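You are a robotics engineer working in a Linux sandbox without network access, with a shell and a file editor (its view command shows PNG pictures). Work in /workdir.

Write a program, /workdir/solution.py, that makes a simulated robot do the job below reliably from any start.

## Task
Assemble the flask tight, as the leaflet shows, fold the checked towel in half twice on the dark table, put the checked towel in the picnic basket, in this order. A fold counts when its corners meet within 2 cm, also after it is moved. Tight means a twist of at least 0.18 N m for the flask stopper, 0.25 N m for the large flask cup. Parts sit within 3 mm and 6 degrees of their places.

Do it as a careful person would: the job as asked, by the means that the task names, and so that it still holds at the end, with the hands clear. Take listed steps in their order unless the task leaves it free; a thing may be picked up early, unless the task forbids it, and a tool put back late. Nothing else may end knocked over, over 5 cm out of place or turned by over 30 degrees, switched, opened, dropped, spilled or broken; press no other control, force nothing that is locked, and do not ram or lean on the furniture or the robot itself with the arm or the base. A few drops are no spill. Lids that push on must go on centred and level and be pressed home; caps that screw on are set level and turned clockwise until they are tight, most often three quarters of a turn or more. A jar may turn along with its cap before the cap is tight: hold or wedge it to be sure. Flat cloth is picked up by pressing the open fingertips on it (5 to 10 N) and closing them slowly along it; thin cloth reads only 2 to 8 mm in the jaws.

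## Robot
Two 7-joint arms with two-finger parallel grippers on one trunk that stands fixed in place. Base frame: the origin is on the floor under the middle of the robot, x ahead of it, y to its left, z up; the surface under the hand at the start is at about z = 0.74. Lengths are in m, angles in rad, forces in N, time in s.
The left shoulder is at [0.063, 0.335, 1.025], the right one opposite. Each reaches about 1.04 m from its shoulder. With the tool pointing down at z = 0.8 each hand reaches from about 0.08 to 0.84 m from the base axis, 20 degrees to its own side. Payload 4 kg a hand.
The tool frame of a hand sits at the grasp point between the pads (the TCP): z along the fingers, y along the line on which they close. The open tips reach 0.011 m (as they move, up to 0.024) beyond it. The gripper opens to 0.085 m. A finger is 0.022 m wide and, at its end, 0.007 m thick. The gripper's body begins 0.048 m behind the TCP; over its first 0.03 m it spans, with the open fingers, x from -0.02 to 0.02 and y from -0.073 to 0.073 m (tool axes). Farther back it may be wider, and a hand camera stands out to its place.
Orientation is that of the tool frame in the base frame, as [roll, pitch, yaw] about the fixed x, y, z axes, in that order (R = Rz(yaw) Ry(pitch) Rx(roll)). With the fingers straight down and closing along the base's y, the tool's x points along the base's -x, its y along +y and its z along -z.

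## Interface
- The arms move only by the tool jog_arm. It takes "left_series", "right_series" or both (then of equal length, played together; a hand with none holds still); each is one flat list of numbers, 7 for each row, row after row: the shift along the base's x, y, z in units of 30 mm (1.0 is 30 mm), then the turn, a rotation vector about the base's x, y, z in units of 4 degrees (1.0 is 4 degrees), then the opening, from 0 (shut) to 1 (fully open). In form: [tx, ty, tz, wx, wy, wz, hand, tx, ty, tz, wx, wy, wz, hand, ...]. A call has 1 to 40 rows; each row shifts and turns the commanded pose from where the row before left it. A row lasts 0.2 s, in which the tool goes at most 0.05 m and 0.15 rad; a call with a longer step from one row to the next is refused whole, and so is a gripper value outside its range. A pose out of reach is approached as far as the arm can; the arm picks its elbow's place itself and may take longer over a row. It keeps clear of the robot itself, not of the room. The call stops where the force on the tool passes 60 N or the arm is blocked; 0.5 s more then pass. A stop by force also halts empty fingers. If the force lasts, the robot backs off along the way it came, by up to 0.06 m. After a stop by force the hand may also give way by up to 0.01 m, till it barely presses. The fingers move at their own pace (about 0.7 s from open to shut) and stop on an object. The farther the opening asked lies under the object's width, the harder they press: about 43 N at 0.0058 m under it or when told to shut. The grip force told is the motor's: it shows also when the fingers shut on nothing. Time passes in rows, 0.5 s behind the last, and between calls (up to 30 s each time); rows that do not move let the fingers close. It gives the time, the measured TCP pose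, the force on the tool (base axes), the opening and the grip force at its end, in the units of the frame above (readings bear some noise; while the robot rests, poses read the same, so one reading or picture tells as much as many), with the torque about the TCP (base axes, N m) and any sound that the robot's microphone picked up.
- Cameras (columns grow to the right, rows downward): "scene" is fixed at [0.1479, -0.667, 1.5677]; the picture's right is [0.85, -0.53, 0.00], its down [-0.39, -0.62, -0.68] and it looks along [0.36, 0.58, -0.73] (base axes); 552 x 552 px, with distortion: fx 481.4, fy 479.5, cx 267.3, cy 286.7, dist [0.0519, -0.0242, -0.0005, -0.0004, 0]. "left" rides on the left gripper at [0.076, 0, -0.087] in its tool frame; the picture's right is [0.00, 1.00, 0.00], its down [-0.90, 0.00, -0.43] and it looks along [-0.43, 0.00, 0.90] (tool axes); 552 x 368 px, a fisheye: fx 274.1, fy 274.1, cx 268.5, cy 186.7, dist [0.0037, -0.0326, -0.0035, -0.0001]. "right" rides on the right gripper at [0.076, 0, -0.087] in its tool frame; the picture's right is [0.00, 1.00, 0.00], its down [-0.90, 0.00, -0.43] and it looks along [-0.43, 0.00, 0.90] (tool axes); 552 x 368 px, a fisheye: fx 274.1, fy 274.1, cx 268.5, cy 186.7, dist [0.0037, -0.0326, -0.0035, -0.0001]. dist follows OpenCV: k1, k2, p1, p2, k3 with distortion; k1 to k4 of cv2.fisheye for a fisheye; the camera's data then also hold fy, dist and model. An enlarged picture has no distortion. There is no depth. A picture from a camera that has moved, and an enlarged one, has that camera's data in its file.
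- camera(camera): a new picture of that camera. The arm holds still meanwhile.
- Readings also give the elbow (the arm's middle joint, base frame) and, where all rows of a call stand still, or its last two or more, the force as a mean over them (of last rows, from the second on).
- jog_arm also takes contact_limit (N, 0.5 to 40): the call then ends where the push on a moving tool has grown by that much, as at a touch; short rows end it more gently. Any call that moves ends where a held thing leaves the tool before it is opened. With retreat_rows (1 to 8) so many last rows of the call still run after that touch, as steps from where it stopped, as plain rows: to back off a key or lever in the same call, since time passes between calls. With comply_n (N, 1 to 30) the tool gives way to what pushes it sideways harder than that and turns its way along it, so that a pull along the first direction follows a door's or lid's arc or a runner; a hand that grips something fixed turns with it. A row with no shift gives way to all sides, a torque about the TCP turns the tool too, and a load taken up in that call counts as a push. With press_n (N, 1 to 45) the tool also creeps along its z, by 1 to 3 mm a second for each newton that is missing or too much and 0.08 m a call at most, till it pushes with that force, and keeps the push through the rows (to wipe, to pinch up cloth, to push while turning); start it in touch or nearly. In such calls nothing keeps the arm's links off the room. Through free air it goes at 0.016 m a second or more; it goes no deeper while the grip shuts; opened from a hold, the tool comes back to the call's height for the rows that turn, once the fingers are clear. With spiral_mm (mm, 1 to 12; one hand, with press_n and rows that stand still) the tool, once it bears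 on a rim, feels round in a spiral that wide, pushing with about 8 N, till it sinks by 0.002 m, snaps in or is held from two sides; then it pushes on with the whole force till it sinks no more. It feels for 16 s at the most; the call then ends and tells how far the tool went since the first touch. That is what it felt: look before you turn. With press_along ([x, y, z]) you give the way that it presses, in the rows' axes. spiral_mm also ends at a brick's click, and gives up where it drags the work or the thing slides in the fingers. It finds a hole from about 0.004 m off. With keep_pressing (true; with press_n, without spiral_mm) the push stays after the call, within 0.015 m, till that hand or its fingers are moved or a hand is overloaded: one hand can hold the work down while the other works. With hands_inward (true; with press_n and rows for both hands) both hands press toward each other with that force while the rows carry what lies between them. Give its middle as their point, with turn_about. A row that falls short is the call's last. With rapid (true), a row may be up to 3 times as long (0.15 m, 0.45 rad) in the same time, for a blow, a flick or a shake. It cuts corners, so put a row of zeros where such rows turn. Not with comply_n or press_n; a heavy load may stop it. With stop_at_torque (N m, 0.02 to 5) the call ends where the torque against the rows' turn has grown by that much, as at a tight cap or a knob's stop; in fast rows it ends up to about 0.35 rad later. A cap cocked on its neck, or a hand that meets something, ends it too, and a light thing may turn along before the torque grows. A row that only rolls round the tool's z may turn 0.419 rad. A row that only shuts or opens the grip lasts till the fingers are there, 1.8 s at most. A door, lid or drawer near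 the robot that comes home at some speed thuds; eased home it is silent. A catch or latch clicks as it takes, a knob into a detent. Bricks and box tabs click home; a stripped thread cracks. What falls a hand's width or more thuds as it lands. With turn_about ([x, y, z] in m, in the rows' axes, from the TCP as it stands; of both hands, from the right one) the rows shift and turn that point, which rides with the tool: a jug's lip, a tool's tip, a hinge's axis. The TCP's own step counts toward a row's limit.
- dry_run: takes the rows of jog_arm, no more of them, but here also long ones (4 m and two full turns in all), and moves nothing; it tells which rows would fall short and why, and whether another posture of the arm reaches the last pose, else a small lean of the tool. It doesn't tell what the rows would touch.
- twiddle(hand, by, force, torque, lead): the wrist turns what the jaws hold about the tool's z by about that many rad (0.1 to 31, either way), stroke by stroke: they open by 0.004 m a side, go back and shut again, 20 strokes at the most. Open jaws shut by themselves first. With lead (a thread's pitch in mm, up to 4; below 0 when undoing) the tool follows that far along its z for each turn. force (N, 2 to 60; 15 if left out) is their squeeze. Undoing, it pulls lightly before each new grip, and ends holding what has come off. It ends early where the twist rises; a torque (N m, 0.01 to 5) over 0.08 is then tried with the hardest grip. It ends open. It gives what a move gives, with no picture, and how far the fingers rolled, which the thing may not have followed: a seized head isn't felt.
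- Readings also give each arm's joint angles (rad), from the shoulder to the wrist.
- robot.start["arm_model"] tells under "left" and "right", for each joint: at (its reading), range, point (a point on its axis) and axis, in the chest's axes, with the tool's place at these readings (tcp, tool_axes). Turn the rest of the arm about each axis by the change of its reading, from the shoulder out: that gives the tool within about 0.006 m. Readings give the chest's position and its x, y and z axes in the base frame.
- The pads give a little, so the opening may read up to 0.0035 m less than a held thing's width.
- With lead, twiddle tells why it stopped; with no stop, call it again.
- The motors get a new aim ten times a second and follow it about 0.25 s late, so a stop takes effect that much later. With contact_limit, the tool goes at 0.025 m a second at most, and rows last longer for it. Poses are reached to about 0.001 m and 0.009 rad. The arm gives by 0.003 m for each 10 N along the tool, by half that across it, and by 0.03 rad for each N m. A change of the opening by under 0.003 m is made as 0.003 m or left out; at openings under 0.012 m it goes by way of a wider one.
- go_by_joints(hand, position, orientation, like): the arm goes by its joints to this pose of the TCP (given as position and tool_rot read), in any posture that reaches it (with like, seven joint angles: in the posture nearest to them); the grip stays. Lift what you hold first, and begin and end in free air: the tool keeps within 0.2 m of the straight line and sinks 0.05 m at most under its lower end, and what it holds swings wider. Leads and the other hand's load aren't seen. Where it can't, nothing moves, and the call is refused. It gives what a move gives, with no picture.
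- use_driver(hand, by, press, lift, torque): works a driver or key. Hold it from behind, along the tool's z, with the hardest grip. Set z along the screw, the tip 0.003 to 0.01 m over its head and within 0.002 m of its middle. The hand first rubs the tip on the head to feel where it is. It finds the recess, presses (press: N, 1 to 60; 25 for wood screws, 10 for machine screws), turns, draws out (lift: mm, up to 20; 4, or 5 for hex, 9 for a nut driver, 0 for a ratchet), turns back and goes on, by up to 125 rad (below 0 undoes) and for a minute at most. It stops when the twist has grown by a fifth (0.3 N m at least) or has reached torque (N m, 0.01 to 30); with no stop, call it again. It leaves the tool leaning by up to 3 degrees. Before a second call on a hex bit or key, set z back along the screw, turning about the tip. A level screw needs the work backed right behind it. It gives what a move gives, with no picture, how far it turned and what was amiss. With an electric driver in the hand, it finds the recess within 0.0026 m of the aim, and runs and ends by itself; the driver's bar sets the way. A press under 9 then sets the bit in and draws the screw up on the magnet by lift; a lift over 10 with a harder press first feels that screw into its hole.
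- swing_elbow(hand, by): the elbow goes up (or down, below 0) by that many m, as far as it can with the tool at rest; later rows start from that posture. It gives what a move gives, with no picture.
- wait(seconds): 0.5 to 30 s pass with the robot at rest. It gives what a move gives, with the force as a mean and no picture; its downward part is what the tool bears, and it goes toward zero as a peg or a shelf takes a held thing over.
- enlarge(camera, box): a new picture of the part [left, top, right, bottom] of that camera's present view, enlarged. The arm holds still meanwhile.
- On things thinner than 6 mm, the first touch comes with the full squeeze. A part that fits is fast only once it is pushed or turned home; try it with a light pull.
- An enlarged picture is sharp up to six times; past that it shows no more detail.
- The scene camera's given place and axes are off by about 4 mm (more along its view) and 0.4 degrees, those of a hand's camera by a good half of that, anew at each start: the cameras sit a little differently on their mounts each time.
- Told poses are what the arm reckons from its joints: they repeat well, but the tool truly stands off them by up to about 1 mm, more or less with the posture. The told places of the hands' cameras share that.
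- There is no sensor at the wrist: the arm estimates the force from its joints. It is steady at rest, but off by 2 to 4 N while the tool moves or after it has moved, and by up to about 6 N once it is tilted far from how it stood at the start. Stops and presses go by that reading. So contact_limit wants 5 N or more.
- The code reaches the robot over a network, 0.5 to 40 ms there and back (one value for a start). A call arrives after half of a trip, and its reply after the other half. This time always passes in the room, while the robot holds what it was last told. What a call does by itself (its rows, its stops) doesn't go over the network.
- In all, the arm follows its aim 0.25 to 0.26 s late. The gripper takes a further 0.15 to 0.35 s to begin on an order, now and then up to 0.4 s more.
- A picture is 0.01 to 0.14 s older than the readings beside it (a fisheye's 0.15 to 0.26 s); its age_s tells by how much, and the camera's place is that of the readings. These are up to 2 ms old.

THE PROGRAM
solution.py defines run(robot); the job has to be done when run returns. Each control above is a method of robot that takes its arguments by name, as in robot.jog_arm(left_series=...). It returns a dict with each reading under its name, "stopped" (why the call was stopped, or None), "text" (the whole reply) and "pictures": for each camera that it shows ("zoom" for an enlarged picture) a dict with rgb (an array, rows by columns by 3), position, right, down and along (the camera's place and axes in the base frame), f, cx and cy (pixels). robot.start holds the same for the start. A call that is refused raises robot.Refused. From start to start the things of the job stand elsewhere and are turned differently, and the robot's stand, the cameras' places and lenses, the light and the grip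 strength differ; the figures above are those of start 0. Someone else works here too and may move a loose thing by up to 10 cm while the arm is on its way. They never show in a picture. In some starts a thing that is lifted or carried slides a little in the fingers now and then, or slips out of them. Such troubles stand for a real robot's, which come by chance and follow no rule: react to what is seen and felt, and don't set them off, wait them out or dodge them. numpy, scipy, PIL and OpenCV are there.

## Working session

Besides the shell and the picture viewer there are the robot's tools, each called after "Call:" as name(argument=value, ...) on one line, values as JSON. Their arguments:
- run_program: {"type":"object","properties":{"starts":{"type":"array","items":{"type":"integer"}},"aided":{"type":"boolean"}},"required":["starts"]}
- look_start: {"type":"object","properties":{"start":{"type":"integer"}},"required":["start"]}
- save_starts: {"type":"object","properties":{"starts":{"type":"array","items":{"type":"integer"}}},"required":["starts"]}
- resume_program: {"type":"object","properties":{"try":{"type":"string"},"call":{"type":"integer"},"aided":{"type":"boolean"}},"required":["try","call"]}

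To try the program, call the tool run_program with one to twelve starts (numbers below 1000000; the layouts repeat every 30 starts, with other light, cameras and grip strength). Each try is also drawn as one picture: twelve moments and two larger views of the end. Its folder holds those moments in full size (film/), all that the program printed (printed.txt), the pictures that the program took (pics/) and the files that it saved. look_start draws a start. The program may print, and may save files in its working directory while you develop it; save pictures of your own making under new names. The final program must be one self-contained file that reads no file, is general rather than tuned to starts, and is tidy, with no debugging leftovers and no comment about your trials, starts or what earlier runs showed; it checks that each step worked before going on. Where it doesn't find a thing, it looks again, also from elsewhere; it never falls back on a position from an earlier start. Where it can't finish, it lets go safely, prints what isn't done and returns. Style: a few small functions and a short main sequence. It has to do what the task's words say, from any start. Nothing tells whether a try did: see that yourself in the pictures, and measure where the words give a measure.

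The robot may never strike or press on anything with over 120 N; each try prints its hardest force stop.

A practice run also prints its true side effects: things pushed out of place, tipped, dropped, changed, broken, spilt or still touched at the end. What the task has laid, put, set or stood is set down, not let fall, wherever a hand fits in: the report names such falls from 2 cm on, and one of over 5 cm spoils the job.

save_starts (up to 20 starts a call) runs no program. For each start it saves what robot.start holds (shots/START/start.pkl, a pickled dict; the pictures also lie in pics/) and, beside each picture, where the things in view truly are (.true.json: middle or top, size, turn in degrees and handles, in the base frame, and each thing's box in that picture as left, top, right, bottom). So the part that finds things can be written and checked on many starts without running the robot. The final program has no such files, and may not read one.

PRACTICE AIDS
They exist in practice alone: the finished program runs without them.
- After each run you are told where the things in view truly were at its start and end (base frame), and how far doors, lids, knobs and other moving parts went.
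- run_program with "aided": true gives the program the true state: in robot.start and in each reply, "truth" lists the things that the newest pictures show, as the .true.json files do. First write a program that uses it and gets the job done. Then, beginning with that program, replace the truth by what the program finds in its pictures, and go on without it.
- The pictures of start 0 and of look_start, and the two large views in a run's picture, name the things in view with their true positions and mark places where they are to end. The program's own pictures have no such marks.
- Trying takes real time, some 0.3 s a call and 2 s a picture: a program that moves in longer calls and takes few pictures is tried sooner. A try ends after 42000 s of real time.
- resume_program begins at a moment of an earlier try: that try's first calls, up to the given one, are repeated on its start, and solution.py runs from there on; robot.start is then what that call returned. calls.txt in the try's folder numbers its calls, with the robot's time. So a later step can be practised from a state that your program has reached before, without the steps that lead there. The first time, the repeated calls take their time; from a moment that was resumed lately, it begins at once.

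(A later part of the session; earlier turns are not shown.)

View /workdir/runs/068_start3/peek.png

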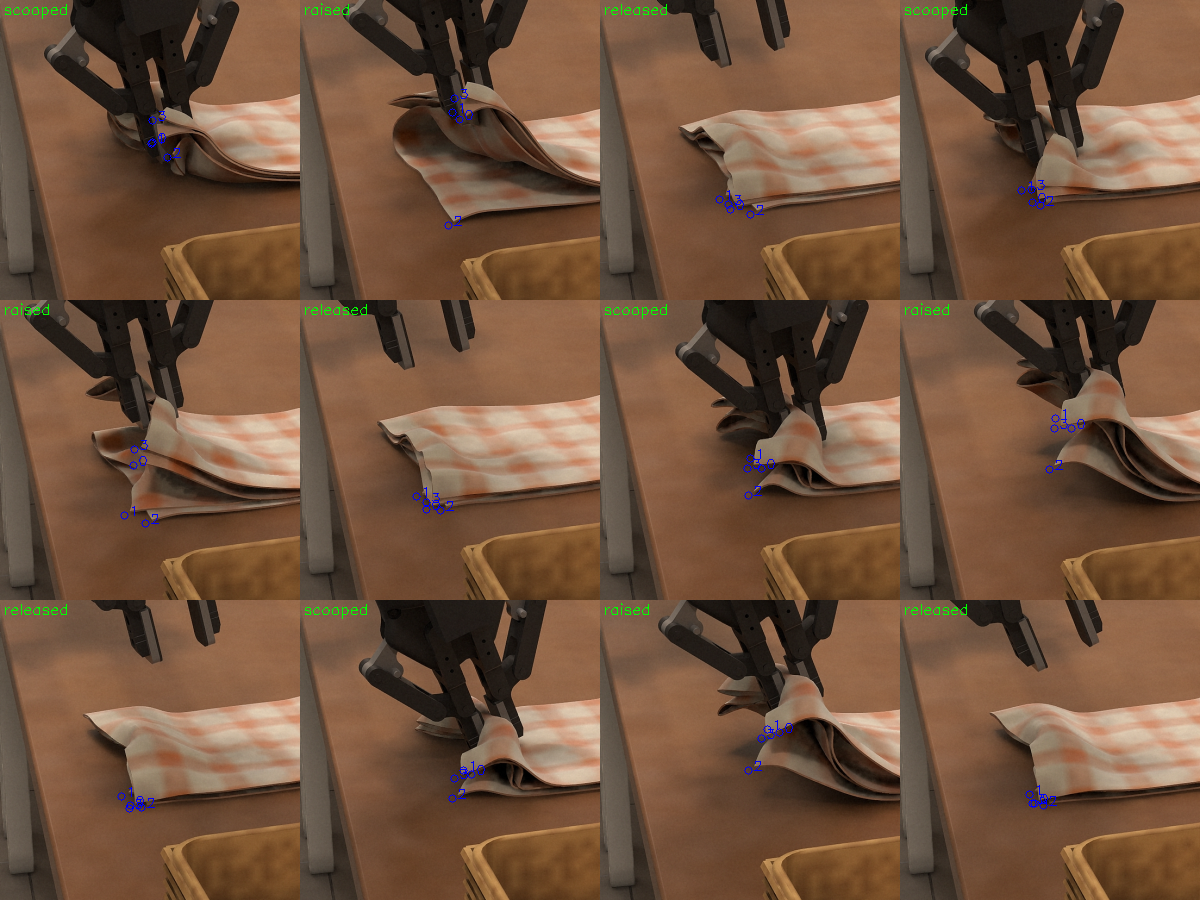

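```bash
cd /workdir; wc -l src/*.py dev/cloth.py dev/dbg.py; cat src/a_core.py
```

```text
  253 src/a_core.py
  236 src/b_see.py
  208 src/c_table.py
  446 src/d_flask.py
  322 src/e_cloth.py
  187 src/f_towel.py
   85 src/g_main.py
   98 dev/cloth.py
   21 dev/dbg.py
 1856 total
"""Assemble the tea flask, fold the checked towel twice and lay it in the picnic basket."""
from collections import namedtuple

import cv2
import numpy as np
from scipy import ndimage, optimize
from scipy.spatial.transform import Rotation

TABLE = 0.74                                # height of the table top
STAND = 0.16                                # how far the robot's own stand reaches ahead
JAWS = 0.085                                # widest opening
LENS = np.array([0.076, 0.0, -0.087])       # hand camera in the tool frame
PALM = 0.047                                # from the TCP back to the gripper's body
UPPER, FORE = 0.421, 0.314                  # lengths of upper arm and forearm
UP = np.array([0.0, 0.0, 1.0])
FLIP = np.diag([1.0, -1.0, -1.0])


class Failure(Exception):
    """A step could not be done."""


class Mishap(Failure):
    """A step went wrong, but is worth another try."""


# ---------------------------------------------------------------- geometry

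def at(xy, height):
    """The point that lies so high above the table."""
    return np.array([xy[0], xy[1], TABLE + height])


def heading(angle):
    return np.array([np.cos(angle), np.sin(angle)])


def bearing(vector):
    return np.arctan2(vector[1], vector[0])


def wrap(angle):
    return (angle + np.pi) % (2 * np.pi) - np.pi


def length(vector):
    return np.linalg.norm(vector, axis=-1)


def tool_axes(attitude):
    """Tool frame for (yaw, pitch, roll). At zero it points down with its camera on the +x side;
    pitch swings the fingertips toward the camera's side, roll swings them to the left of it."""
    yaw, pitch, roll = attitude
    return Rotation.from_euler("ZYX", [yaw, -pitch, roll]).as_matrix() @ FLIP


def tip_reach(width):
    """How far the fingertips stand beyond the TCP at this opening."""
    return np.sqrt(0.0575 ** 2 - (width / 2 - 0.0052) ** 2) - 0.0333


# ---------------------------------------------------------------- arms

class Arm:
    """One arm with its gripper and camera; both arms share one dict of readings."""

    def __init__(self, robot, side, readings):
        self.robot, self.side, self.readings = robot, side, readings
        self.winding = -1 if side == "left" else 1
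        self.shoulder = np.array([0.06, -0.33 * self.winding, 1.025])
        self.width = min(self.opening, JAWS)
        self.lens_error = np.zeros(3)
        self.load = self.wood = None
        self.lens = self.picture()
        self.lens_axes = {name: self.axes.T @ self.lens[name] for name in ("right", "down", "along")}
        self.resync()

    def read(self, name):
        return np.array(self.readings[f"{self.side}_{name}"])

    @property
    def position(self):
        return self.read("position")

    @property
    def axes(self):
        return Rotation.from_euler("xyz", self.read("tool_rot")).as_matrix()

    @property
    def opening(self):
        return float(self.read("opening"))

    def call(self, control, **arguments):
        reply = getattr(self.robot, control)(**arguments)
        self.readings.update(reply)
        return reply

    def resync(self):
        """Take the measured pose as the commanded one, with the yaw wound as the last joint is."""
        yaw, pitch, roll = Rotation.from_matrix(self.axes @ FLIP).as_euler("ZYX")
        wrist = self.position - 0.31 * self.axes[:, 2]
        wound = bearing(wrist - self.read("elbow")) + self.winding * self.read("joint angles")[6]
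        self.aim = self.position
        self.attitude = np.array([wound + wrap(yaw - wound), -pitch, roll])

    def posture(self, position, attitude, margin=0.0):
        """The joint angles for a pose with the elbow straight up, or None if it is too near or too far."""
        axes = tool_axes(attitude)
        span = position - 0.31 * axes[:, 2] - self.shoulder
        reach = length(span)
        if not 0.245 + margin < reach < 0.735 - margin:
            return None
        lean = np.arccos(span[2] / reach) - np.arccos((reach ** 2 + UPPER ** 2 - FORE ** 2) / (2 * UPPER * reach))
        bend = np.arccos((reach ** 2 - UPPER ** 2 - FORE ** 2) / (2 * UPPER * FORE))
        forearm = Rotation.from_euler("ZY", [bearing(span), lean + bend])
        roll, flex, spin = (forearm.inv() * Rotation.from_matrix(axes @ np.diag([-1, -1, 1]))).as_euler("ZYZ")
        if abs(roll) > np.pi / 2:
            roll, flex, spin = wrap(roll + np.pi), -flex, wrap(spin + np.pi)
        return np.array([bearing(span) * self.winding, lean, 0, bend, -roll * self.winding, flex, -spin * self.winding])

    def reaches(self, position, attitude, margin=0.015):
        """Whether the arm gets to this pose with some play left in its joints."""
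        joints = self.posture(position, attitude, margin)
        return joints is not None and abs(joints[5]) < 1.95 and abs(attitude[0] - joints[0] * self.winding) < 2.7

    def swing(self, position, attitude):
        """Go by the joints to a pose in free air, or just above it, ending with the elbow up; True if that worked."""
        for goal in (position + rise * UP for rise in (0, 0.02, 0.04) if self.reaches(position + rise * UP, attitude, 0)):
            try:
                reply = self.call("go_by_joints", hand=self.side, position=goal.tolist(), like=self.posture(goal, attitude).tolist(),
                                  orientation=Rotation.from_matrix(tool_axes(attitude)).as_euler("xyz").tolist())
            except self.robot.Refused:
                log("swing refused", goal, attitude)
                continue
            self.aim, self.attitude = goal, np.array(attitude)
            if reply["stopped"]:
                self.resync()
            return not reply["stopped"]
        return False

    def rows(self, poses, widths=None):
        """Rows of jog_arm that lead through these (position, attitude) poses."""
        rows, here, axes = [], self.aim, tool_axes(self.attitude)
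        for (position, attitude), width in zip(poses, widths or [self.width] * len(poses)):
            turned = tool_axes(attitude)
            turn = Rotation.from_matrix(turned @ axes.T).as_rotvec(degrees=True)
            rows += [*(position - here) / 0.03, *turn / 4, width / JAWS]
            here, axes = position, turned
        return [float(value) for value in rows]

    def line(self, position=None, attitude=None, step=0.04, count=None, start=None):
        """Evenly spaced poses from the present (or the given) pose to another."""
        here, held = start or (self.aim, self.attitude)
        position = here if position is None else np.asarray(position, float)
        attitude = held if attitude is None else np.asarray(attitude, float)
        count = count or int(max(length(position - here) / step, np.abs(attitude - held).sum() / 0.14)) + 1
        return [(here + (position - here) * k / count, held + (attitude - held) * k / count)
                for k in range(1, count + 1)]

    def go(self, position=None, attitude=None, step=0.04, pause=0, **options):
        poses = self.line(position, attitude, step)
        return play({self: poses + poses[-1:] * pause}, **options)

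    def grip(self, width):
        self.width = float(np.clip(width, 0, JAWS))
        return self.go()

    def settle(self, position, attitude):
        """Go to a pose and trim away what the joints' friction leaves over."""
        self.go(position, attitude, pause=1)
        for _ in range(4):
            miss = position - self.position
            lean = Rotation.from_matrix(tool_axes(attitude) @ self.axes.T).as_rotvec()
            if length(miss[:2]) < 0.0004 and length(lean[:2]) < 0.005:
                break
            row = [*0.7 * miss / 0.03, *0.5 * np.degrees(lean) / 4, self.width / JAWS]
            self.call("jog_arm", **{f"{self.side}_series": [float(value) for value in row]})

    def picture(self):
        return self.call("camera", camera=self.side)["pictures"][self.side]

    def close_up(self, centre, radius):
        """An enlarged picture of the level disc around this point."""
        camera = dict(self.lens, position=self.position + self.axes @ LENS,
                      **{name: self.axes @ axis for name, axis in self.lens_axes.items()})
        outline = project(camera, centre + radius * SPOKES)
        box = np.clip([outline.min(0), outline.max(0)], 0, camera["rgb"].shape[1::-1]).ravel()
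        return self.call("enlarge", camera=self.side, box=[int(v) for v in box])["pictures"]["zoom"]


def play(paths, **options):
    """Move one arm or both through their poses; True if all of them were reached."""
    count = max(map(len, paths.values()))
    paths = {arm: poses + poses[-1:] * (count - len(poses)) for arm, poses in paths.items()}
    for first in range(0, count, 40):
        part = {arm: poses[first:first + 40] for arm, poses in paths.items()}
        series = {f"{arm.side}_series": arm.rows(poses) for arm, poses in part.items()}
        reply = next(iter(paths)).call("jog_arm", **series, **options)
        arrived = not reply["stopped"] and "out of reach" not in reply["text"]
        for arm, poses in part.items():
            arm.aim, arm.attitude = poses[-1]
            if not arrived or "press_n" in options:
                arm.resync()
        if not arrived:
            return False
    return True


# ---------------------------------------------------------------- pictures

SPOKES = np.array([[*heading(angle), 0] for angle in np.linspace(0, 2 * np.pi, 72, endpoint=False)])


def project(camera, points):
    """Pixel (column, row) of base-frame points."""
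    offset = np.asarray(points) - camera["position"]
    x, y, z = (offset @ camera[name] for name in ("right", "down", "along"))
    if camera.get("model") == "fisheye":
        off_axis = np.hypot(x, y) + 1e-9
        angle = np.arctan2(off_axis, z)
        scale = angle * np.polyval([*camera["dist"][::-1], 1], angle ** 2) / off_axis
    else:
        scale = 1 / np.maximum(z, 1e-6)
    return np.stack([camera["cx"] + camera["f"] * x * scale,
                     camera["cy"] + camera.get("fy", camera["f"]) * y * scale], -1)


def sample(camera, points, image=None):
    """What the picture (or an image of the same view) shows at a 2-d array of points."""
    image = camera["rgb"] if image is None else image
    pixels = project(camera, points).astype(np.float32)
    return cv2.remap(image.astype(np.float32), pixels, None, cv2.INTER_LINEAR, borderMode=cv2.BORDER_REPLICATE)


def rim_contrast(camera, centre, radii):
    """For each radius, how strongly the colour changes across that circle, all the way round."""
    polar = np.sqrt(sample(camera, centre + SPOKES[:, None] * radii[:, None]))
    return length(np.gradient(cv2.GaussianBlur(polar, (7, 1), 1.3), axis=1).mean(0))


def fit_rims(camera, guess, rims, span=0.006):
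    """Centre of the level concentric rims near the guess, and how clear they are."""
    def contrast(shift, pitch):
        radii = np.arange(min(rims) - 0.0012, max(rims) + 0.0012, pitch)
        profile = rim_contrast(camera, guess + np.append(shift, 0) / 1000, radii)
        return sum(profile[np.abs(radii - rim) < 0.0007].max() for rim in rims)

    steps = np.arange(-span, span + 1e-6, 0.001) * 1000
    rough = max((np.array([x, y]) for x in steps for y in steps), key=lambda shift: contrast(shift, 0.0004))
    simplex = rough + [[0, 0], [0.5, 0], [0, 0.5]]
    best = optimize.minimize(lambda shift: -contrast(shift, 0.0001), rough, method="Nelder-Mead",
                             options={"initial_simplex": simplex, "xatol": 0.02, "fatol": 1e-3})
    return guess + np.append(best.x, 0) / 1000, -best.fun
```

```bash
cd /workdir; cat src/e_cloth.py src/f_towel.py src/g_main.py
```

```text
# ---------------------------------------------------------------- seeing the towel

LONG, SHORT = 0.43, 0.313                   # the towel's sides
CHECK = 0.0391                              # the period of its checks
Zone = namedtuple("Zone", "far y")          # where the towel is worked on: its far limit and its middle


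def look_down(arms, table, zone):
    """Pictures from both hands, high over the near and the far part of the zone, so that no glare is in all."""
    for arm in arms:
        arm.width = JAWS
    follow({arm: [(draw_in(arm, at(arm.aim, max(arm.aim[2] - TABLE, 0.2)), arm.attitude), arm.attitude)]
            for arm in arms}, step=0.045)
    views = []
    for ahead, pitch in ((0.08, 0.4), (0.25, 0)):
        attitude = np.array([0, pitch, 0])
        follow({arm: [(lens_over(at((table.front + ahead, zone.y - 0.17 * arm.winding), 0), attitude, 0.42), attitude)]
                for arm in arms}, step=0.045, pause=3)
        views += [arm.picture() for arm in arms]
    for arm in arms:
        if elbow_astray(arm):
            log("elbow reset", arm.side, arm.read("joint angles"))
            arm.swing(arm.aim, arm.attitude)
    return views


def local_mean(values, cells, blur):
    """Around each cell of a grid, the mean of the values in the chosen cells."""
    return ndimage.gaussian_filter(values * cells, blur) / (ndimage.gaussian_filter(1.0 * cells, blur) + 1e-9)


def checked_cells(light, red, blue, allowed):
    """The largest patch of cells that lie between cream squares in most of these level views."""
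    seen = ~light.mask
    paler = ndimage.gaussian_filter(red.data, (0, 7, 7)) - ndimage.gaussian_filter(red.data, (0, 1, 1))
    cream = ((red < -0.15) & (paler > 0.04) & (red + blue < 0.03) & (light > -1.1)).filled(False) & allowed
    checked = [morph(morph(squares, cv2.MORPH_OPEN, 1), cv2.MORPH_CLOSE, 11) for squares in cream]
    pieces = blobs(morph(np.sum(checked & seen, 0) > 0.55 * seen.sum(0), cv2.MORPH_OPEN, 2))
    if not pieces or pieces[0].sum() < 1000:
        raise Mishap("the towel is not to be seen")
    return ndimage.binary_fill_holes(pieces[0])


def towel_cells(light, red, blue, on_table):
    """The checked cells and all up to the rim round them, in a blend of tones that evens out checks and glare."""
    wicker = morph(np.ma.median(red + blue, 0).filled(0) < -0.25, cv2.MORPH_OPEN, 5)
    foreign = morph(wicker, cv2.MORPH_DILATE, 2) | light.mask.all(0)
    core = checked_cells(light, red, blue, on_table & ~foreign)
    outside = foreign | ~morph(core, cv2.MORPH_DILATE, 18)
    blend = cv2.GaussianBlur(np.ma.median(light - 1.3 * blue - 0.5 * red, 0).filled(-1), (0, 0), 0.7)
    wood = local_mean(blend, on_table & ~foreign & ~morph(core, cv2.MORPH_DILATE, 11), 12)
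    bright = blend > np.maximum(wood + 0.2, (wood + local_mean(blend, core, 12)) / 2)
    inside = blobs(morph(core | bright & ~outside, cv2.MORPH_ERODE, 1))[0]
    image = cv2.merge([np.uint8(np.clip(100 + 120 * blend, 0, 255))] * 3)
    cells = cv2.watershed(image, np.int32(np.where(inside, 2, outside))) == 2
    return ndimage.binary_fill_holes(blobs(morph(morph(cells, cv2.MORPH_CLOSE, 2), cv2.MORPH_OPEN, 1))[0])


class Outline:
    """The towel as seen from above: the cells that it covers, and which way its checks run."""

    def __init__(self, views, table, zone):
        self.grid = grid = Grid((table.front - 0.04, zone.y - 0.62), (table.front + 0.46, zone.y + 0.45), 0.002)
        points = grid.level(0.003)
        x = grid.xy[..., 0]
        seen = np.array([in_view(view, points) for view in views]) & (x > table.front - 0.02) & (x < zone.far)
        layers = [tones(cv2.blur(sample(view, points), (2, 2)), wood_colour(view)) for view in views]
        light, red, blue = (np.ma.array(tone, mask=~seen) for tone in np.moveaxis(layers, -1, 0))
        self.mask = towel_cells(light, red, blue, x > table.front + 0.008)
        self.handy = (x > table.front + 0.03) & (x < zone.far - 0.05) & (table.grid.lookup(table.to_clutter, grid.xy) > 0.035)
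        self.area = self.mask.sum() * grid.pitch ** 2
        self.depth = (ndimage.distance_transform_edt(self.mask) - ndimage.distance_transform_edt(~self.mask)) * grid.pitch
        checks = red.mean(0).filled(0)
        checks = (checks - checks[self.mask].mean()) * self.mask
        waves = {angle: np.exp(2j * np.pi / CHECK * grid.xy @ heading(angle)) for angle in np.arange(12) * np.pi / 12}
        self.grain = sum(np.exp(4j * angle) * np.abs(ndimage.gaussian_filter(checks * wave, 10)) ** 2
                         for angle, wave in waves.items())
        self.clear = 0.3 * np.percentile(np.abs(self.grain[self.mask]), 90)
        cells = cv2.findNonZero(self.mask.astype(np.uint8))
        self.vertices = grid.places(cv2.approxPolyDP(cv2.convexHull(cells), 4, True))
        box = grid.places(cv2.boxPoints(cv2.minAreaRect(cells)))
        self.centre = box.mean(0)
        self.ahead = max(box - np.roll(box, 1, 0), key=lambda side: side[0] / length(side))
        self.ahead /= length(self.ahead)
        self.left = heading(bearing(self.ahead) + np.pi / 2)
        self.size = np.ptp(box @ np.transpose([self.ahead, self.left]), axis=0)

    def edge(self, start, direction):
        """Where a ray from this place leaves the towel."""
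        across = np.multiply.outer(np.linspace(-0.02, 0.02, 11), heading(bearing(direction) + np.pi / 2))
        rays = start + across[:, None] + np.multiply.outer(np.arange(0.0005, 0.3, 0.001), direction)
        return start + direction * 0.001 * np.median((self.grid.lookup(self.depth, rays) > 0).sum(1))

    def inside(self, xy, inset):
        """The place nearest to this one that lies so far inside the towel, and where a hand can pinch it."""
        places = self.grid.xy[(self.depth >= min(inset, self.depth.max())) & self.handy]
        if not len(places):
            raise Failure("the towel hangs off the table")
        return places[np.argmin(length(places - xy))]

    def along_checks(self, places, angle):
        """From 1 where clear checks run at this angle, over 0 where they are blurred, to -1 where they cross it."""
        grain = self.grid.lookup(self.grain, places)
        return np.mean(np.cos(np.angle(grain) - 4 * angle) * np.minimum(np.abs(grain) / self.clear, 1))

    def corner_likeness(self, vertex):
        """How much a vertex looks like one of the towel's own corners, from 0 to 1."""
        offsets = self.grid.xy[self.mask] - vertex
        offsets = offsets[(length(offsets) < 0.07) & (length(offsets) > 0.025)]
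        spread = len(offsets) * self.grid.pitch ** 2 / (0.07 ** 2 - 0.025 ** 2) * 2
        inward = bearing(offsets.sum(0))
        squareness = 1 - abs(spread - 1.62) / 0.7
        return max(squareness, 0) * max(self.along_checks(vertex + 0.05 * heading(inward), inward + np.pi / 4), 0)

    def hem_likeness(self, first, second):
        """How much the line between two vertices looks like a long hem, by its length, course, checks and ends."""
        span, angle, line = length(second - first), bearing(second - first), np.linspace(first, second, 13)[2:-2]
        astray = np.mean(np.abs(self.grid.lookup(self.depth, line)))
        beside = line + 0.025 * self.inward(first, second)
        hem = max(self.along_checks(beside, angle), 0) * max(1 - astray / 0.025, 0)
        ends = [self.corner_likeness(vertex) for vertex in (first, second)]
        short = min(ends) * (abs(span - SHORT) < 0.02)
        return hem * (1.6 * min(span / LONG, 1) - 2 * short) + 0.8 * sum(ends) - abs(span - LONG) / 0.25

    def inward(self, first, second):
        """The direction from the line between two vertices into the towel."""
        across = heading(bearing(second - first) + np.pi / 2)
        return across if across @ (self.centre - first) > 0 else -across

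    def corner_gap(self, side):
        """How far the cloth stays from the place where its near edge and its left (1) or right (-1) edge meet."""
        outward = -self.ahead, side * self.left
        cells = self.grid.xy[self.mask]
        inner = cells[np.argmax(cells @ sum(outward))] - 0.045 * sum(outward)
        return -float(self.grid.lookup(self.depth, sum(self.edge(inner, direction) for direction in outward) - inner))


def see_towel(arms, table, zone):
    views = look_down(arms, table, zone)
    outline = Outline(views, table, zone)
    record(arms, views, table, zone, outline)
    return outline


# ---------------------------------------------------------------- handling cloth

BITE = 0.05                                 # how much cloth a pinch gathers
ABREAST = -np.pi / 2                        # bearing from the left hand to the right one when they are side by side
TILTS = sorted(((pitch, roll) for pitch in np.arange(-0.9, 1, 0.1) for roll in np.arange(-0.9, 1, 0.1)),
               key=lambda tilt: np.hypot(*tilt))[:250]


def tips_of(arm):
    return arm.position + tip_reach(arm.width) * arm.axes[:, 2]


def stance(arm, table, tips, yaw, pitch=0, roll=0):
    """The pose that puts the shut fingertips at this point, as near to this attitude as can be, or None."""
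    for turn in (0, 0.3, -0.3, 0.7, -0.7, 1.2, -1.2):
        for tilt in TILTS:
            attitude = np.array([yaw + turn, pitch + tilt[0], roll + tilt[1]])
            position = tips + 0.011 * abs(np.sin(attitude[1])) * UP - tip_reach(0) * tool_axes(attitude)[:, 2]
            if (arm.reaches(position, attitude) and arm.posture(position, attitude)[5] > 0.2
                    and hand_room(table, [(position, attitude)], BITE) > 0.003):
                return position, attitude
    return None


def follow(routes, step=0.03, pause=0, **options):
    """Lead the arms through their poses in step with each other; True if they got to the end."""
    paths = {arm: [(arm.aim, arm.attitude)] for arm in routes}
    for goals in zip(*routes.values()):
        if any(goal is None for goal in goals):
            raise Mishap("the towel is out of reach")
        count = max(len(arm.line(*goal, step, start=paths[arm][-1])) for arm, goal in zip(routes, goals))
        for arm, goal in zip(routes, goals):
            paths[arm] += arm.line(*goal, count=count, start=paths[arm][-1])
    return play({arm: poses[1:] + poses[-1:] * pause for arm, poses in paths.items()}, **options)


def lift(arms, height, **options):
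    return follow({arm: [(arm.aim + height * UP, arm.attitude)] for arm in arms}, **options)


def arms_gap(poses):
    """The least distance between the middle lines of the two forearms and hands in these poses."""
    lines = []
    for arm, (position, attitude) in poses.items():
        along = tool_axes(attitude)[:, 2]
        wrist, lean = position - 0.31 * along, arm.posture(position, attitude)[1]
        elbow = arm.shoulder + UPPER * np.append(np.sin(lean) * heading(bearing(wrist - arm.shoulder)), np.cos(lean))
        lines.append(np.vstack([np.linspace(elbow, wrist, 9), np.linspace(wrist, position - 0.1 * along, 6)]))
    return length(lines[0][:, None] - lines[1]).min()


def holding(arms, least=0.0015):
    return [arm for arm in arms if arm.width == 0 and arm.opening > least]


def squeeze(arm):
    """Give the order to shut anew if the fingers have stalled before they press."""
    if arm.read("finger_force") < 20:
        arm.grip(0.0035)
        arm.grip(0)


def gather(poses, bite):
    """Press the open fingertips on the cloth, close them along it and lift it a little."""
    for arm in poses:
        if arm.width == 0:
            arm.go(poses[arm][0] + 0.004 * UP)
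        arm.width = bite
    follow({arm: [(position + height * UP, attitude) for height in (0.03, 0.008)]
            for arm, (position, attitude) in poses.items()}, pause=2)
    widths = [bite] * 5 + [*np.arange(bite - 0.006, 0.002, -0.006), 0, 0, 0]
    rows = [float(value) for width in widths for value in (0, 0, 0, 0, 0, 0, width / JAWS)]
    next(iter(poses)).call("jog_arm", **{f"{arm.side}_series": rows for arm in poses},
                           press_n=V.get("press", 9), press_along=[0, 0, -1])
    for arm in poses:
        arm.width = 0
        arm.resync()
    lift(poses, 0.004, pause=2)
    for arm in poses:
        squeeze(arm)
    lift(poses, 0.016, step=0.015, pause=1)
    st(poses, "lifted %d" % (1000 * bite))


def approach(poses):
    """Bring the hands over their poses, each from its own side."""
    if any(pose is None for pose in poses.values()):
        raise Mishap("the towel is out of reach")
    for arm in poses:
        arm.width = BITE
    if not follow({arm: [(draw_in(arm, position + [0, -0.07 * arm.winding, 0.17], attitude), attitude),
                         (position + 0.06 * UP, attitude)] for arm, (position, attitude) in poses.items()}, step=0.045):
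        raise Mishap("the hands were stopped on their way to the towel")


def pinch(poses, bite=BITE, least=0.0015):
    """Pinch the cloth under the hands; one that gets less than it should tries a wider bite."""
    for wider in (0, 0.005, 0.012, 0.02):
        gather({arm: pose for arm, pose in poses.items() if not holding([arm], least)}, bite + wider)
        if len(holding(poses, least)) == len(poses):
            return
    release(list(poses))
    raise Mishap("the fingers did not get the towel")


def release(arms, width=0.022):
    if not arms:
        return
    for arm in arms:
        arm.width = width
    lift(arms, 0)
    follow({arm: [(arm.aim - 0.07 * arm.axes[:, 2], arm.attitude)] for arm in arms}, step=0.02)


class Carrier:
    """Two hands that hold the towel between them and turn with it."""

    def __init__(self, arms, table):
        self.arms, self.table, self.pitches = arms, table, [0, 0]
        self.yaws = [arm.attitude[0] - self.axis for arm in arms]
        self.span = self.distance

    @property
    def middle(self):
        return np.mean([tips_of(arm)[:2] for arm in self.arms], 0)

    @property
    def distance(self):
        return length(tips_of(self.arms[1]) - tips_of(self.arms[0]))

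    @property
    def axis(self):
        return ABREAST + wrap(bearing(tips_of(self.arms[1]) - tips_of(self.arms[0])) - ABREAST)

    def go(self, stations, roll=0, **options):
        """Lead the hands through (middle, height, axis) stations; True if they got to the end."""
        return follow({arm: [stance(arm, self.table, at(middle + side * self.span * heading(axis), height),
                                    yaw + axis, pitch, roll) for middle, height, axis in stations]
                       for arm, side, yaw, pitch in zip(self.arms, (-0.5, 0.5), self.yaws, self.pitches)}, **options)

    def carry(self, stations, **options):
        if not self.go(stations, **options) or len(holding(self.arms)) < 2:
            raise Mishap("the towel did not follow both hands")

    def stretch(self, zone):
        """Lift the towel over the zone and draw the hands apart till it is taut."""
        over = np.array([self.table.front + 0.13, zone.y])
        self.span -= 0.01
        if self.span < SHORT:
            self.pitches = [arm.attitude[1] for arm in self.arms]
< truncated 9 characters >elf.carry([(self.middle, 0.2, (self.axis + ABREAST) / 2), (over, 0.38, ABREAST)], step=0.04)
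        self.span = 0.53
        self.go([(over, 0.38, ABREAST)], contact_limit=5)
        self.span = self.distance - 0.008
        st(self.arms, f"taut {self.span:.3f}")

    def lay(self, y, hang, end, height=0.004):
        """Let the towel hang before the table and draw it up over the edge, which smooths it, as far as x = end."""
        front = self.table.front
        before = max(front - 0.07, (front + STAND) / 2)
        stations = [(np.array([x, y]), z, ABREAST) for x, z in (
            (before, hang + 0.02), (before, 0.42 * hang), (front - 0.02, 0.36 * hang), (front + 0.06, 0.05),
            (end - 0.03, height + 0.02), (end, height))]
        self.carry(stations[:1], pause=4)
        self.carry(stations[1:])


def trail(arm, other, table, zone):
    """Lay the towel out with one hand, from that arm's side of the zone to the other."""
    rest(other, table)
    x = table.front + 0.16
    stations = [(tips_of(arm), 0.25)] + [((x, zone.y + arm.winding * y), z) for y, z in
                                         ((-0.2, 0.46), (-0.1, 0.4), (0.17, 0.06), (0.24, 0.015))]
    follow({arm: [stance(arm, table, at(xy, z), bearing(xy[:2] - arm.shoulder[:2])) for xy, z in stations]}, step=0.04)
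    release([arm])
    rest(arm, table)


# ---------------------------------------------------------------- spreading, folding and packing the towel

DEPTH = 0.061                               # how far inside its hems a stack is scooped


def lies_flat(outline):
    """Whether the towel lies open with clean near corners; the far hem may be turned back."""
    ahead, left = outline.ahead, outline.left
    hem = outline.edge(outline.centre, -ahead)
    widths = [length(outline.edge(hem + depth * ahead, left) - outline.edge(hem + depth * ahead, -left))
              for depth in (0.04, 0.13, 0.21)]
    depths = [length(outline.edge(outline.centre + out * left, ahead) - outline.edge(outline.centre + out * left, -ahead))
              for out in (-0.18, 0, 0.18)]
    log("    widths", np.round(widths, 3), "depths", np.round(depths, 3), [round(1000 * outline.corner_gap(side)) for side in (1, -1)])
    return (all(abs(width - LONG) < 0.012 for width in widths) and all(0.255 < depth < SHORT + 0.012 for depth in depths)
            and all(outline.corner_gap(side) < 0.011 for side in (1, -1)))


def hem_poses(arms, table, outline, first, second):
    """Poses in which the hands pinch the towel at two vertices, the left one's first; None if they can't.
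    Jaws that close across a hem crease it, so they close along whatever may be a short hem if they can."""
    axis, inward = ABREAST + wrap(bearing(second - first) - ABREAST), outline.inward(first, second)
    places = [outline.inside(vertex + 0.006 * inward, 0.015) for vertex in (first, second)]
    across, along = (axis, axis + np.pi), (axis + np.pi / 2,) * 2
    for yaws, pitch in ((across if length(second - first) > SHORT + 0.035 else along, 0), (across, 0.35)):
        poses = {arm: stance(arm, table, at(xy, 0), yaw, pitch) for arm, xy, yaw in zip(arms, places, yaws)}
        if (all(pose is not None and length(pose[1][1:]) < 0.55 for pose in poses.values())
                and length(places[1] - places[0]) > 0.18 and arms_gap(poses) > 0.17):
            return poses
    return None


def best_poses(arms, table, outline, luck):
    """Poses for both hands at the ends of a long hem, or what comes nearest to that; None if there are none."""
    def merit(first, second):
        aslant = abs(wrap(bearing(second - first) - ABREAST))
        return outline.hem_likeness(first, second) - 2 * (first[0] + second[0]) - 0.1 * aslant + luck()

    pairs = [(first, second) for first in outline.vertices for second in outline.vertices
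             if length(first - second) > 0.2 and first[1] - second[1] > -0.2 * length(first - second)]
    pairs.sort(key=lambda pair: -merit(*pair))
    return next(filter(None, (hem_poses(arms, table, outline, *pair) for pair in pairs[:12])), None)


def spread_once(arms, table, zone, outline, luck):
    """Lay the towel out anew with both hands or, if it is too small a heap for that, pinch it with one."""
    poses = best_poses(arms, table, outline, luck)
    if poses is None:
        tip = max(outline.vertices, key=lambda vertex: outline.corner_likeness(vertex) + luck())
        xy = outline.inside(tip, 0.02)
        arm, other = sorted(arms, key=lambda arm: length(xy - arm.shoulder[:2]))
        rest(other, table)
        poses = {arm: stance(arm, table, at(xy, 0), bearing(xy - arm.shoulder[:2]))}
    mark([pose[0] for pose in poses.values() if pose])
    approach(poses)
    pinch(poses)
    if len(poses) == 2:
        carrier = Carrier(arms, table)
        carrier.stretch(zone)
        carrier.lay(zone.y, SHORT, zone.far - 0.035)
        release(arms)


def shed(arms, table, zone):
    """If a hand still holds the towel, lay it out with that hand; end with both hands open."""
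    keeper = holding(arms)[-1:]
    release([arm for arm in arms if arm not in keeper and arm.width == 0], BITE)
    for arm in keeper:
        trail(arm, arms[arms[0] is arm], table, zone)


def spread_out(arms, table, zone):
    """Lay the towel out again and again till it lies flat; returns its outline then."""
    dice = np.random.default_rng(0)
    for done in range(12):
        try:
            outline = see_towel(arms, table, zone)
            if lies_flat(outline):
                return outline
            spread_once(arms, table, zone, outline, lambda: 0.04 * done * dice.normal())
        except Mishap as mishap:
            print(f"{mishap}; trying again")
            log("MISHAP", mishap)
        shed(arms, table, zone)
    raise Failure("the towel would not lie flat")


def fold_lengthwise(arms, table, zone, outline):
    """Pinch both ends of the long middle line, so that the halves hang together, and lay them down."""
    poses = {}
    for arm, side in zip(arms, (outline.left, -outline.left)):
        middle = outline.edge(outline.centre + 0.17 * side, -outline.ahead) + SHORT / 2 * outline.ahead
        poses[arm] = stance(arm, table, at(outline.edge(middle, side) - 0.014 * side, 0), bearing(-side))
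    approach(poses)
    pinch(poses, 0.041)
    carrier = Carrier(arms, table)
    carrier.carry([(carrier.middle, SHORT / 2 + 0.01, carrier.axis)])
    carrier.lay(zone.y, SHORT / 2, np.clip(0.56, table.front + 0.215, zone.far - 0.07), 0.012)
    release(arms)


def stroke(arm, table, anchor, outward, side, widths, tilts):
    """Press down and work the jaws so that the inner finger stays at the anchor and the other slides."""
    poses = []
    for width, tilt in zip(widths, tilts):
        attitude = np.array([wrap(bearing(outward) + side * np.pi / 2), 0, side * tilt])
        inner_tip = tool_axes(attitude) @ [0, -side * width / 2, tip_reach(width)]
        poses.append((at(anchor, 0.01) - inner_tip, attitude))
    if not all(arm.reaches(*pose, 0.003) for pose in poses):
        raise Mishap("the towel is out of reach")
    arm.width = widths[0]
    follow({arm: [(poses[0][0] + height * UP, poses[0][1]) for height in (0.04, 0.015, 0)]}, pause=2)
    rows = arm.rows(poses[:1] * 5 + poses + poses[-1:] * 2, [widths[0]] * 5 + [*widths] + [widths[-1]] * 2)
    arm.call("jog_arm", **{f"{arm.side}_series": rows}, press_n=6, press_along=[0, 0, -1])
    arm.width = widths[-1]
    arm.resync()
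    st([arm], "stroked")


def scoop(arm, table, edge, outward, layers, side):
    """Take a stack by its hems: one finger stays just over it, the other slides along the table and pushes them up."""
    widths = np.append(np.arange(DEPTH + 0.012, 0.002, -0.004), 0)
    tilts = np.arcsin((0.0011 * layers + 0.0006) / (np.maximum(widths, 0.002 * layers) + 0.007))
    yaw = wrap(bearing(outward) + side * np.pi / 2)
    approach({arm: stance(arm, table, at(edge - DEPTH / 2 * outward, 0), yaw)})
    stroke(arm, table, edge - DEPTH * outward, outward, side, widths, tilts)
    return yaw


def fold_across(arms, table, zone, outline):
    """Raise the strip's short middle line from its far end, clamp the sloping ridge near the hems, and lift it level."""
    def on_ridge(arm, rise, slope, short=0.0):
        along, depth, pitch = holds[arm]
        attitude = np.array([yaw, pitch + slope, 0])
        crest = at(hems, rise) + along * np.append(np.cos(slope) * ahead, np.sin(slope))
        return crest + (depth - short - tip_reach(0)) * tool_axes(attitude)[:, 2], attitude

    far, near = arms
    ahead, yaw = outline.ahead, bearing(outline.ahead)
    middle = np.mean([outline.edge(outline.centre + 0.04 * ahead, end) for end in (outline.left, -outline.left)], 0)
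    fold, hems = outline.edge(middle, ahead) - 0.017 * ahead, outline.edge(middle, -ahead)
    holds = {far: (length(fold - hems), 0.02, -0.37), near: (0.04, 0.015, 0.15)}
    poses = {far: stance(far, table, at(fold, 0), yaw, -0.22), near: on_ridge(near, 0, 0.55, 0.07)}
    poses[near] = poses[near][0] - np.append(0.03 * ahead, 0), poses[near][1]
    approach(poses)
    pinch({far: poses[far]}, 0.046, 0.003)
    follow({far: [on_ridge(far, 0.002, slope) for slope in (0.3, 0.42, 0.55)]}, step=0.015)
    squeeze(far)
    near.width = 0.06
    follow({near: [on_ridge(near, 0.002, 0.55, short) for short in (0.055, 0)]}, step=0.02, pause=1)
    peek(near, "astride", r=0.07)
    near.grip(0)
    squeeze(near)
    st(arms, "clamped")
    follow({arm: [on_ridge(arm, rise, slope) for rise, slope in ((0.035, 0.35), (0.1, 0.12), (LONG / 2 + 0.025, 0.12))]
            for arm in arms}, step=0.02)
    carrier = Carrier(arms, table)
    carrier.pitches = [arm.attitude[1] for arm in arms]
    carrier.carry([(carrier.middle, LONG / 2 + 0.01, axis) for axis in (carrier.axis, ABREAST)], step=0.025, pause=2)
    rel(arms, "turned"); peek_scene(near, "turned", at(carrier.middle, 0.12), 0.17); log("    ", [np.round(1000 * (tips_of(a) - TABLE * UP)) for a in arms])
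    carrier.lay(zone.y, LONG / 2, table.front + 0.235, 0.006)
    release(arms)


def basket_way(arm, table, basket):
    """Poses that draw the hanging towel over the basket's near rim and along its floor."""
    centre, angle = basket
    return [stance(arm, table, at(centre + along * heading(angle), height), angle - np.pi / 2, 0, -roll)
            for along, height, roll in ((-0.175, 0.27, 0), (-0.175, 0.2, 0), (-0.12, 0.18, 0), (-0.03, 0.11, 0.1),
                                        (0.025, 0.05, 0.3), (0.05, 0.02, 0.4))]


def pack(arms, table, outline, basket):
    """Take the folded towel by the middle of its open end and lay it in the basket."""
    left, right = arms
    rest(left, table)
    yaw = scoop(right, table, outline.edge(outline.centre, -outline.ahead), -outline.ahead, 4, -1)
    tips = tips_of(right)[:2]
    follow({right: [stance(right, table, at(tips + back * outline.ahead, height), yaw)
                    for back, height in ((0.005, 0.04), (0.06, 0.14), (0.13, 0.21), (0.13, 0.27))]}, pause=2)
    rel([right], "lifted")
    way = basket_way(right, table, basket)
    follow({right: way[:2]}, pause=2)
    follow({right: way[2:]}, step=0.02)
    release([right], 0.03)


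# ---------------------------------------------------------------- the job

def basket_cells(table, basket, outset=0.0):
    centre, angle = basket
    along, across = np.moveaxis((table.grid.xy - centre) @ np.transpose([heading(angle), heading(angle + np.pi / 2)]), -1, 0)
    return (np.abs(along) < BASKET[0] / 2 + outset) & (np.abs(across) < BASKET[1] / 2 + outset)


def towel_zone(table, basket):
    """The stretch between the basket and the things on the left; the towel is struck from the clutter."""
    x, y = np.moveaxis(table.grid.xy, -1, 0)
    table.set_clutter(table.clutter & (y > basket[0][1] + 0.6) | basket_cells(table, basket))
    left = y[table.clutter & ~table.tall & (y > basket[0][1] + 0.6) & (x < table.front + 0.33)].min(initial=9)
    middle = max(basket[0][1] + 0.385, min(0, left - 0.3))
    return Zone(min(table.front + 0.367, x[table.tall & (np.abs(y - middle) < 0.3)].min(initial=9) - 0.004), middle)


def park_flask(arms, table, zone):
    """Stand the flask well away from the zone, unless it is there already."""
    def distance(xy):
        return np.hypot(np.maximum(xy[..., 0] - zone.far, 0), np.maximum(xy[..., 1] - zone.y - 0.25, 0)).clip(0, 0.22)

    flask = table.things[FLASK.name]
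    if flask.tilt != 0 or distance(flask.xy) < 0.22:
        spots = table.spots(FLASK.name, flask.xy, 0)
        spots = spots[spots[:, 1] > zone.y]
        move(arms, table, FLASK.name, spots[np.argsort(-distance(spots), kind="stable")])


def prepare_towel_work(arms, flask):
    """Survey the table anew and make room on it; returns (table, zone, basket)."""
    for _ in range(3):
        views = survey(arms)
        table, basket = Table(views), find_basket(views)
        pickle.dump(views, open("survey2.pkl", "wb"))
        if basket:
            table.parts[FLASK.name], table.things[FLASK.name] = flask.part, flask
            table.wipe(flask.xy, FLASK.radius)
            zone = towel_zone(table, basket)
            log("zone", zone, table.front, table.back, basket, "true", true_table(V["layout"])[1], LAYOUTS[V["layout"]]["table"], LAYOUTS[V["layout"]]["basket"])
            for arm in arms:
                rest(arm, table)
            persist(arms, table, park_flask, zone)
            log("parked", table.things[FLASK.name].xy, arms[0].readings["clock"])
            for arm in arms:
                rest(arm, table)
            return table, zone, basket
    raise Failure("the basket is nowhere to be seen")


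def do_job(arms, done):
    get_ready(arms)
    views = survey(arms)
    pickle.dump(views, open("survey.pkl", "wb"))
    table = Table(views)
    assemble(arms, table, views)
    done()
    for arm in arms:
        rest(arm, table)
    table, zone, basket = prepare_towel_work(arms, table.things[FLASK.name])
    outline = spread_out(arms, table, zone)
    fold_lengthwise(arms, table, zone, outline)
    outline = see_towel(arms, table, zone); gaps(arms[0])
    fold_across(arms, table, zone, outline)
    outline = see_towel(arms, table, zone); gaps(arms[0])
    done()
    table.set_clutter(table.clutter & ~basket_cells(table, basket, 0.01))
    pack(arms, table, outline, basket)
    rest(arms[1], table)
    gaps(arms[0]); peek_scene(arms[0], "end", at(basket[0], 0), 0.2)
    done()


def run(robot):
    readings = dict(robot.start)
    arms = Arm(robot, "left", readings), Arm(robot, "right", readings)
    to_do = ["assemble the flask", "fold the towel twice", "put the towel in the basket"]
    begin(arms)
    try:
        do_job(arms, lambda: to_do.pop(0))
    except (Failure, robot.Refused) as failure:
        print(f"Not done: {', '.join(to_do)} ({failure}).")
        log("FAILED", failure); show(arms[0], "end"); show(arms[1], "end")
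```

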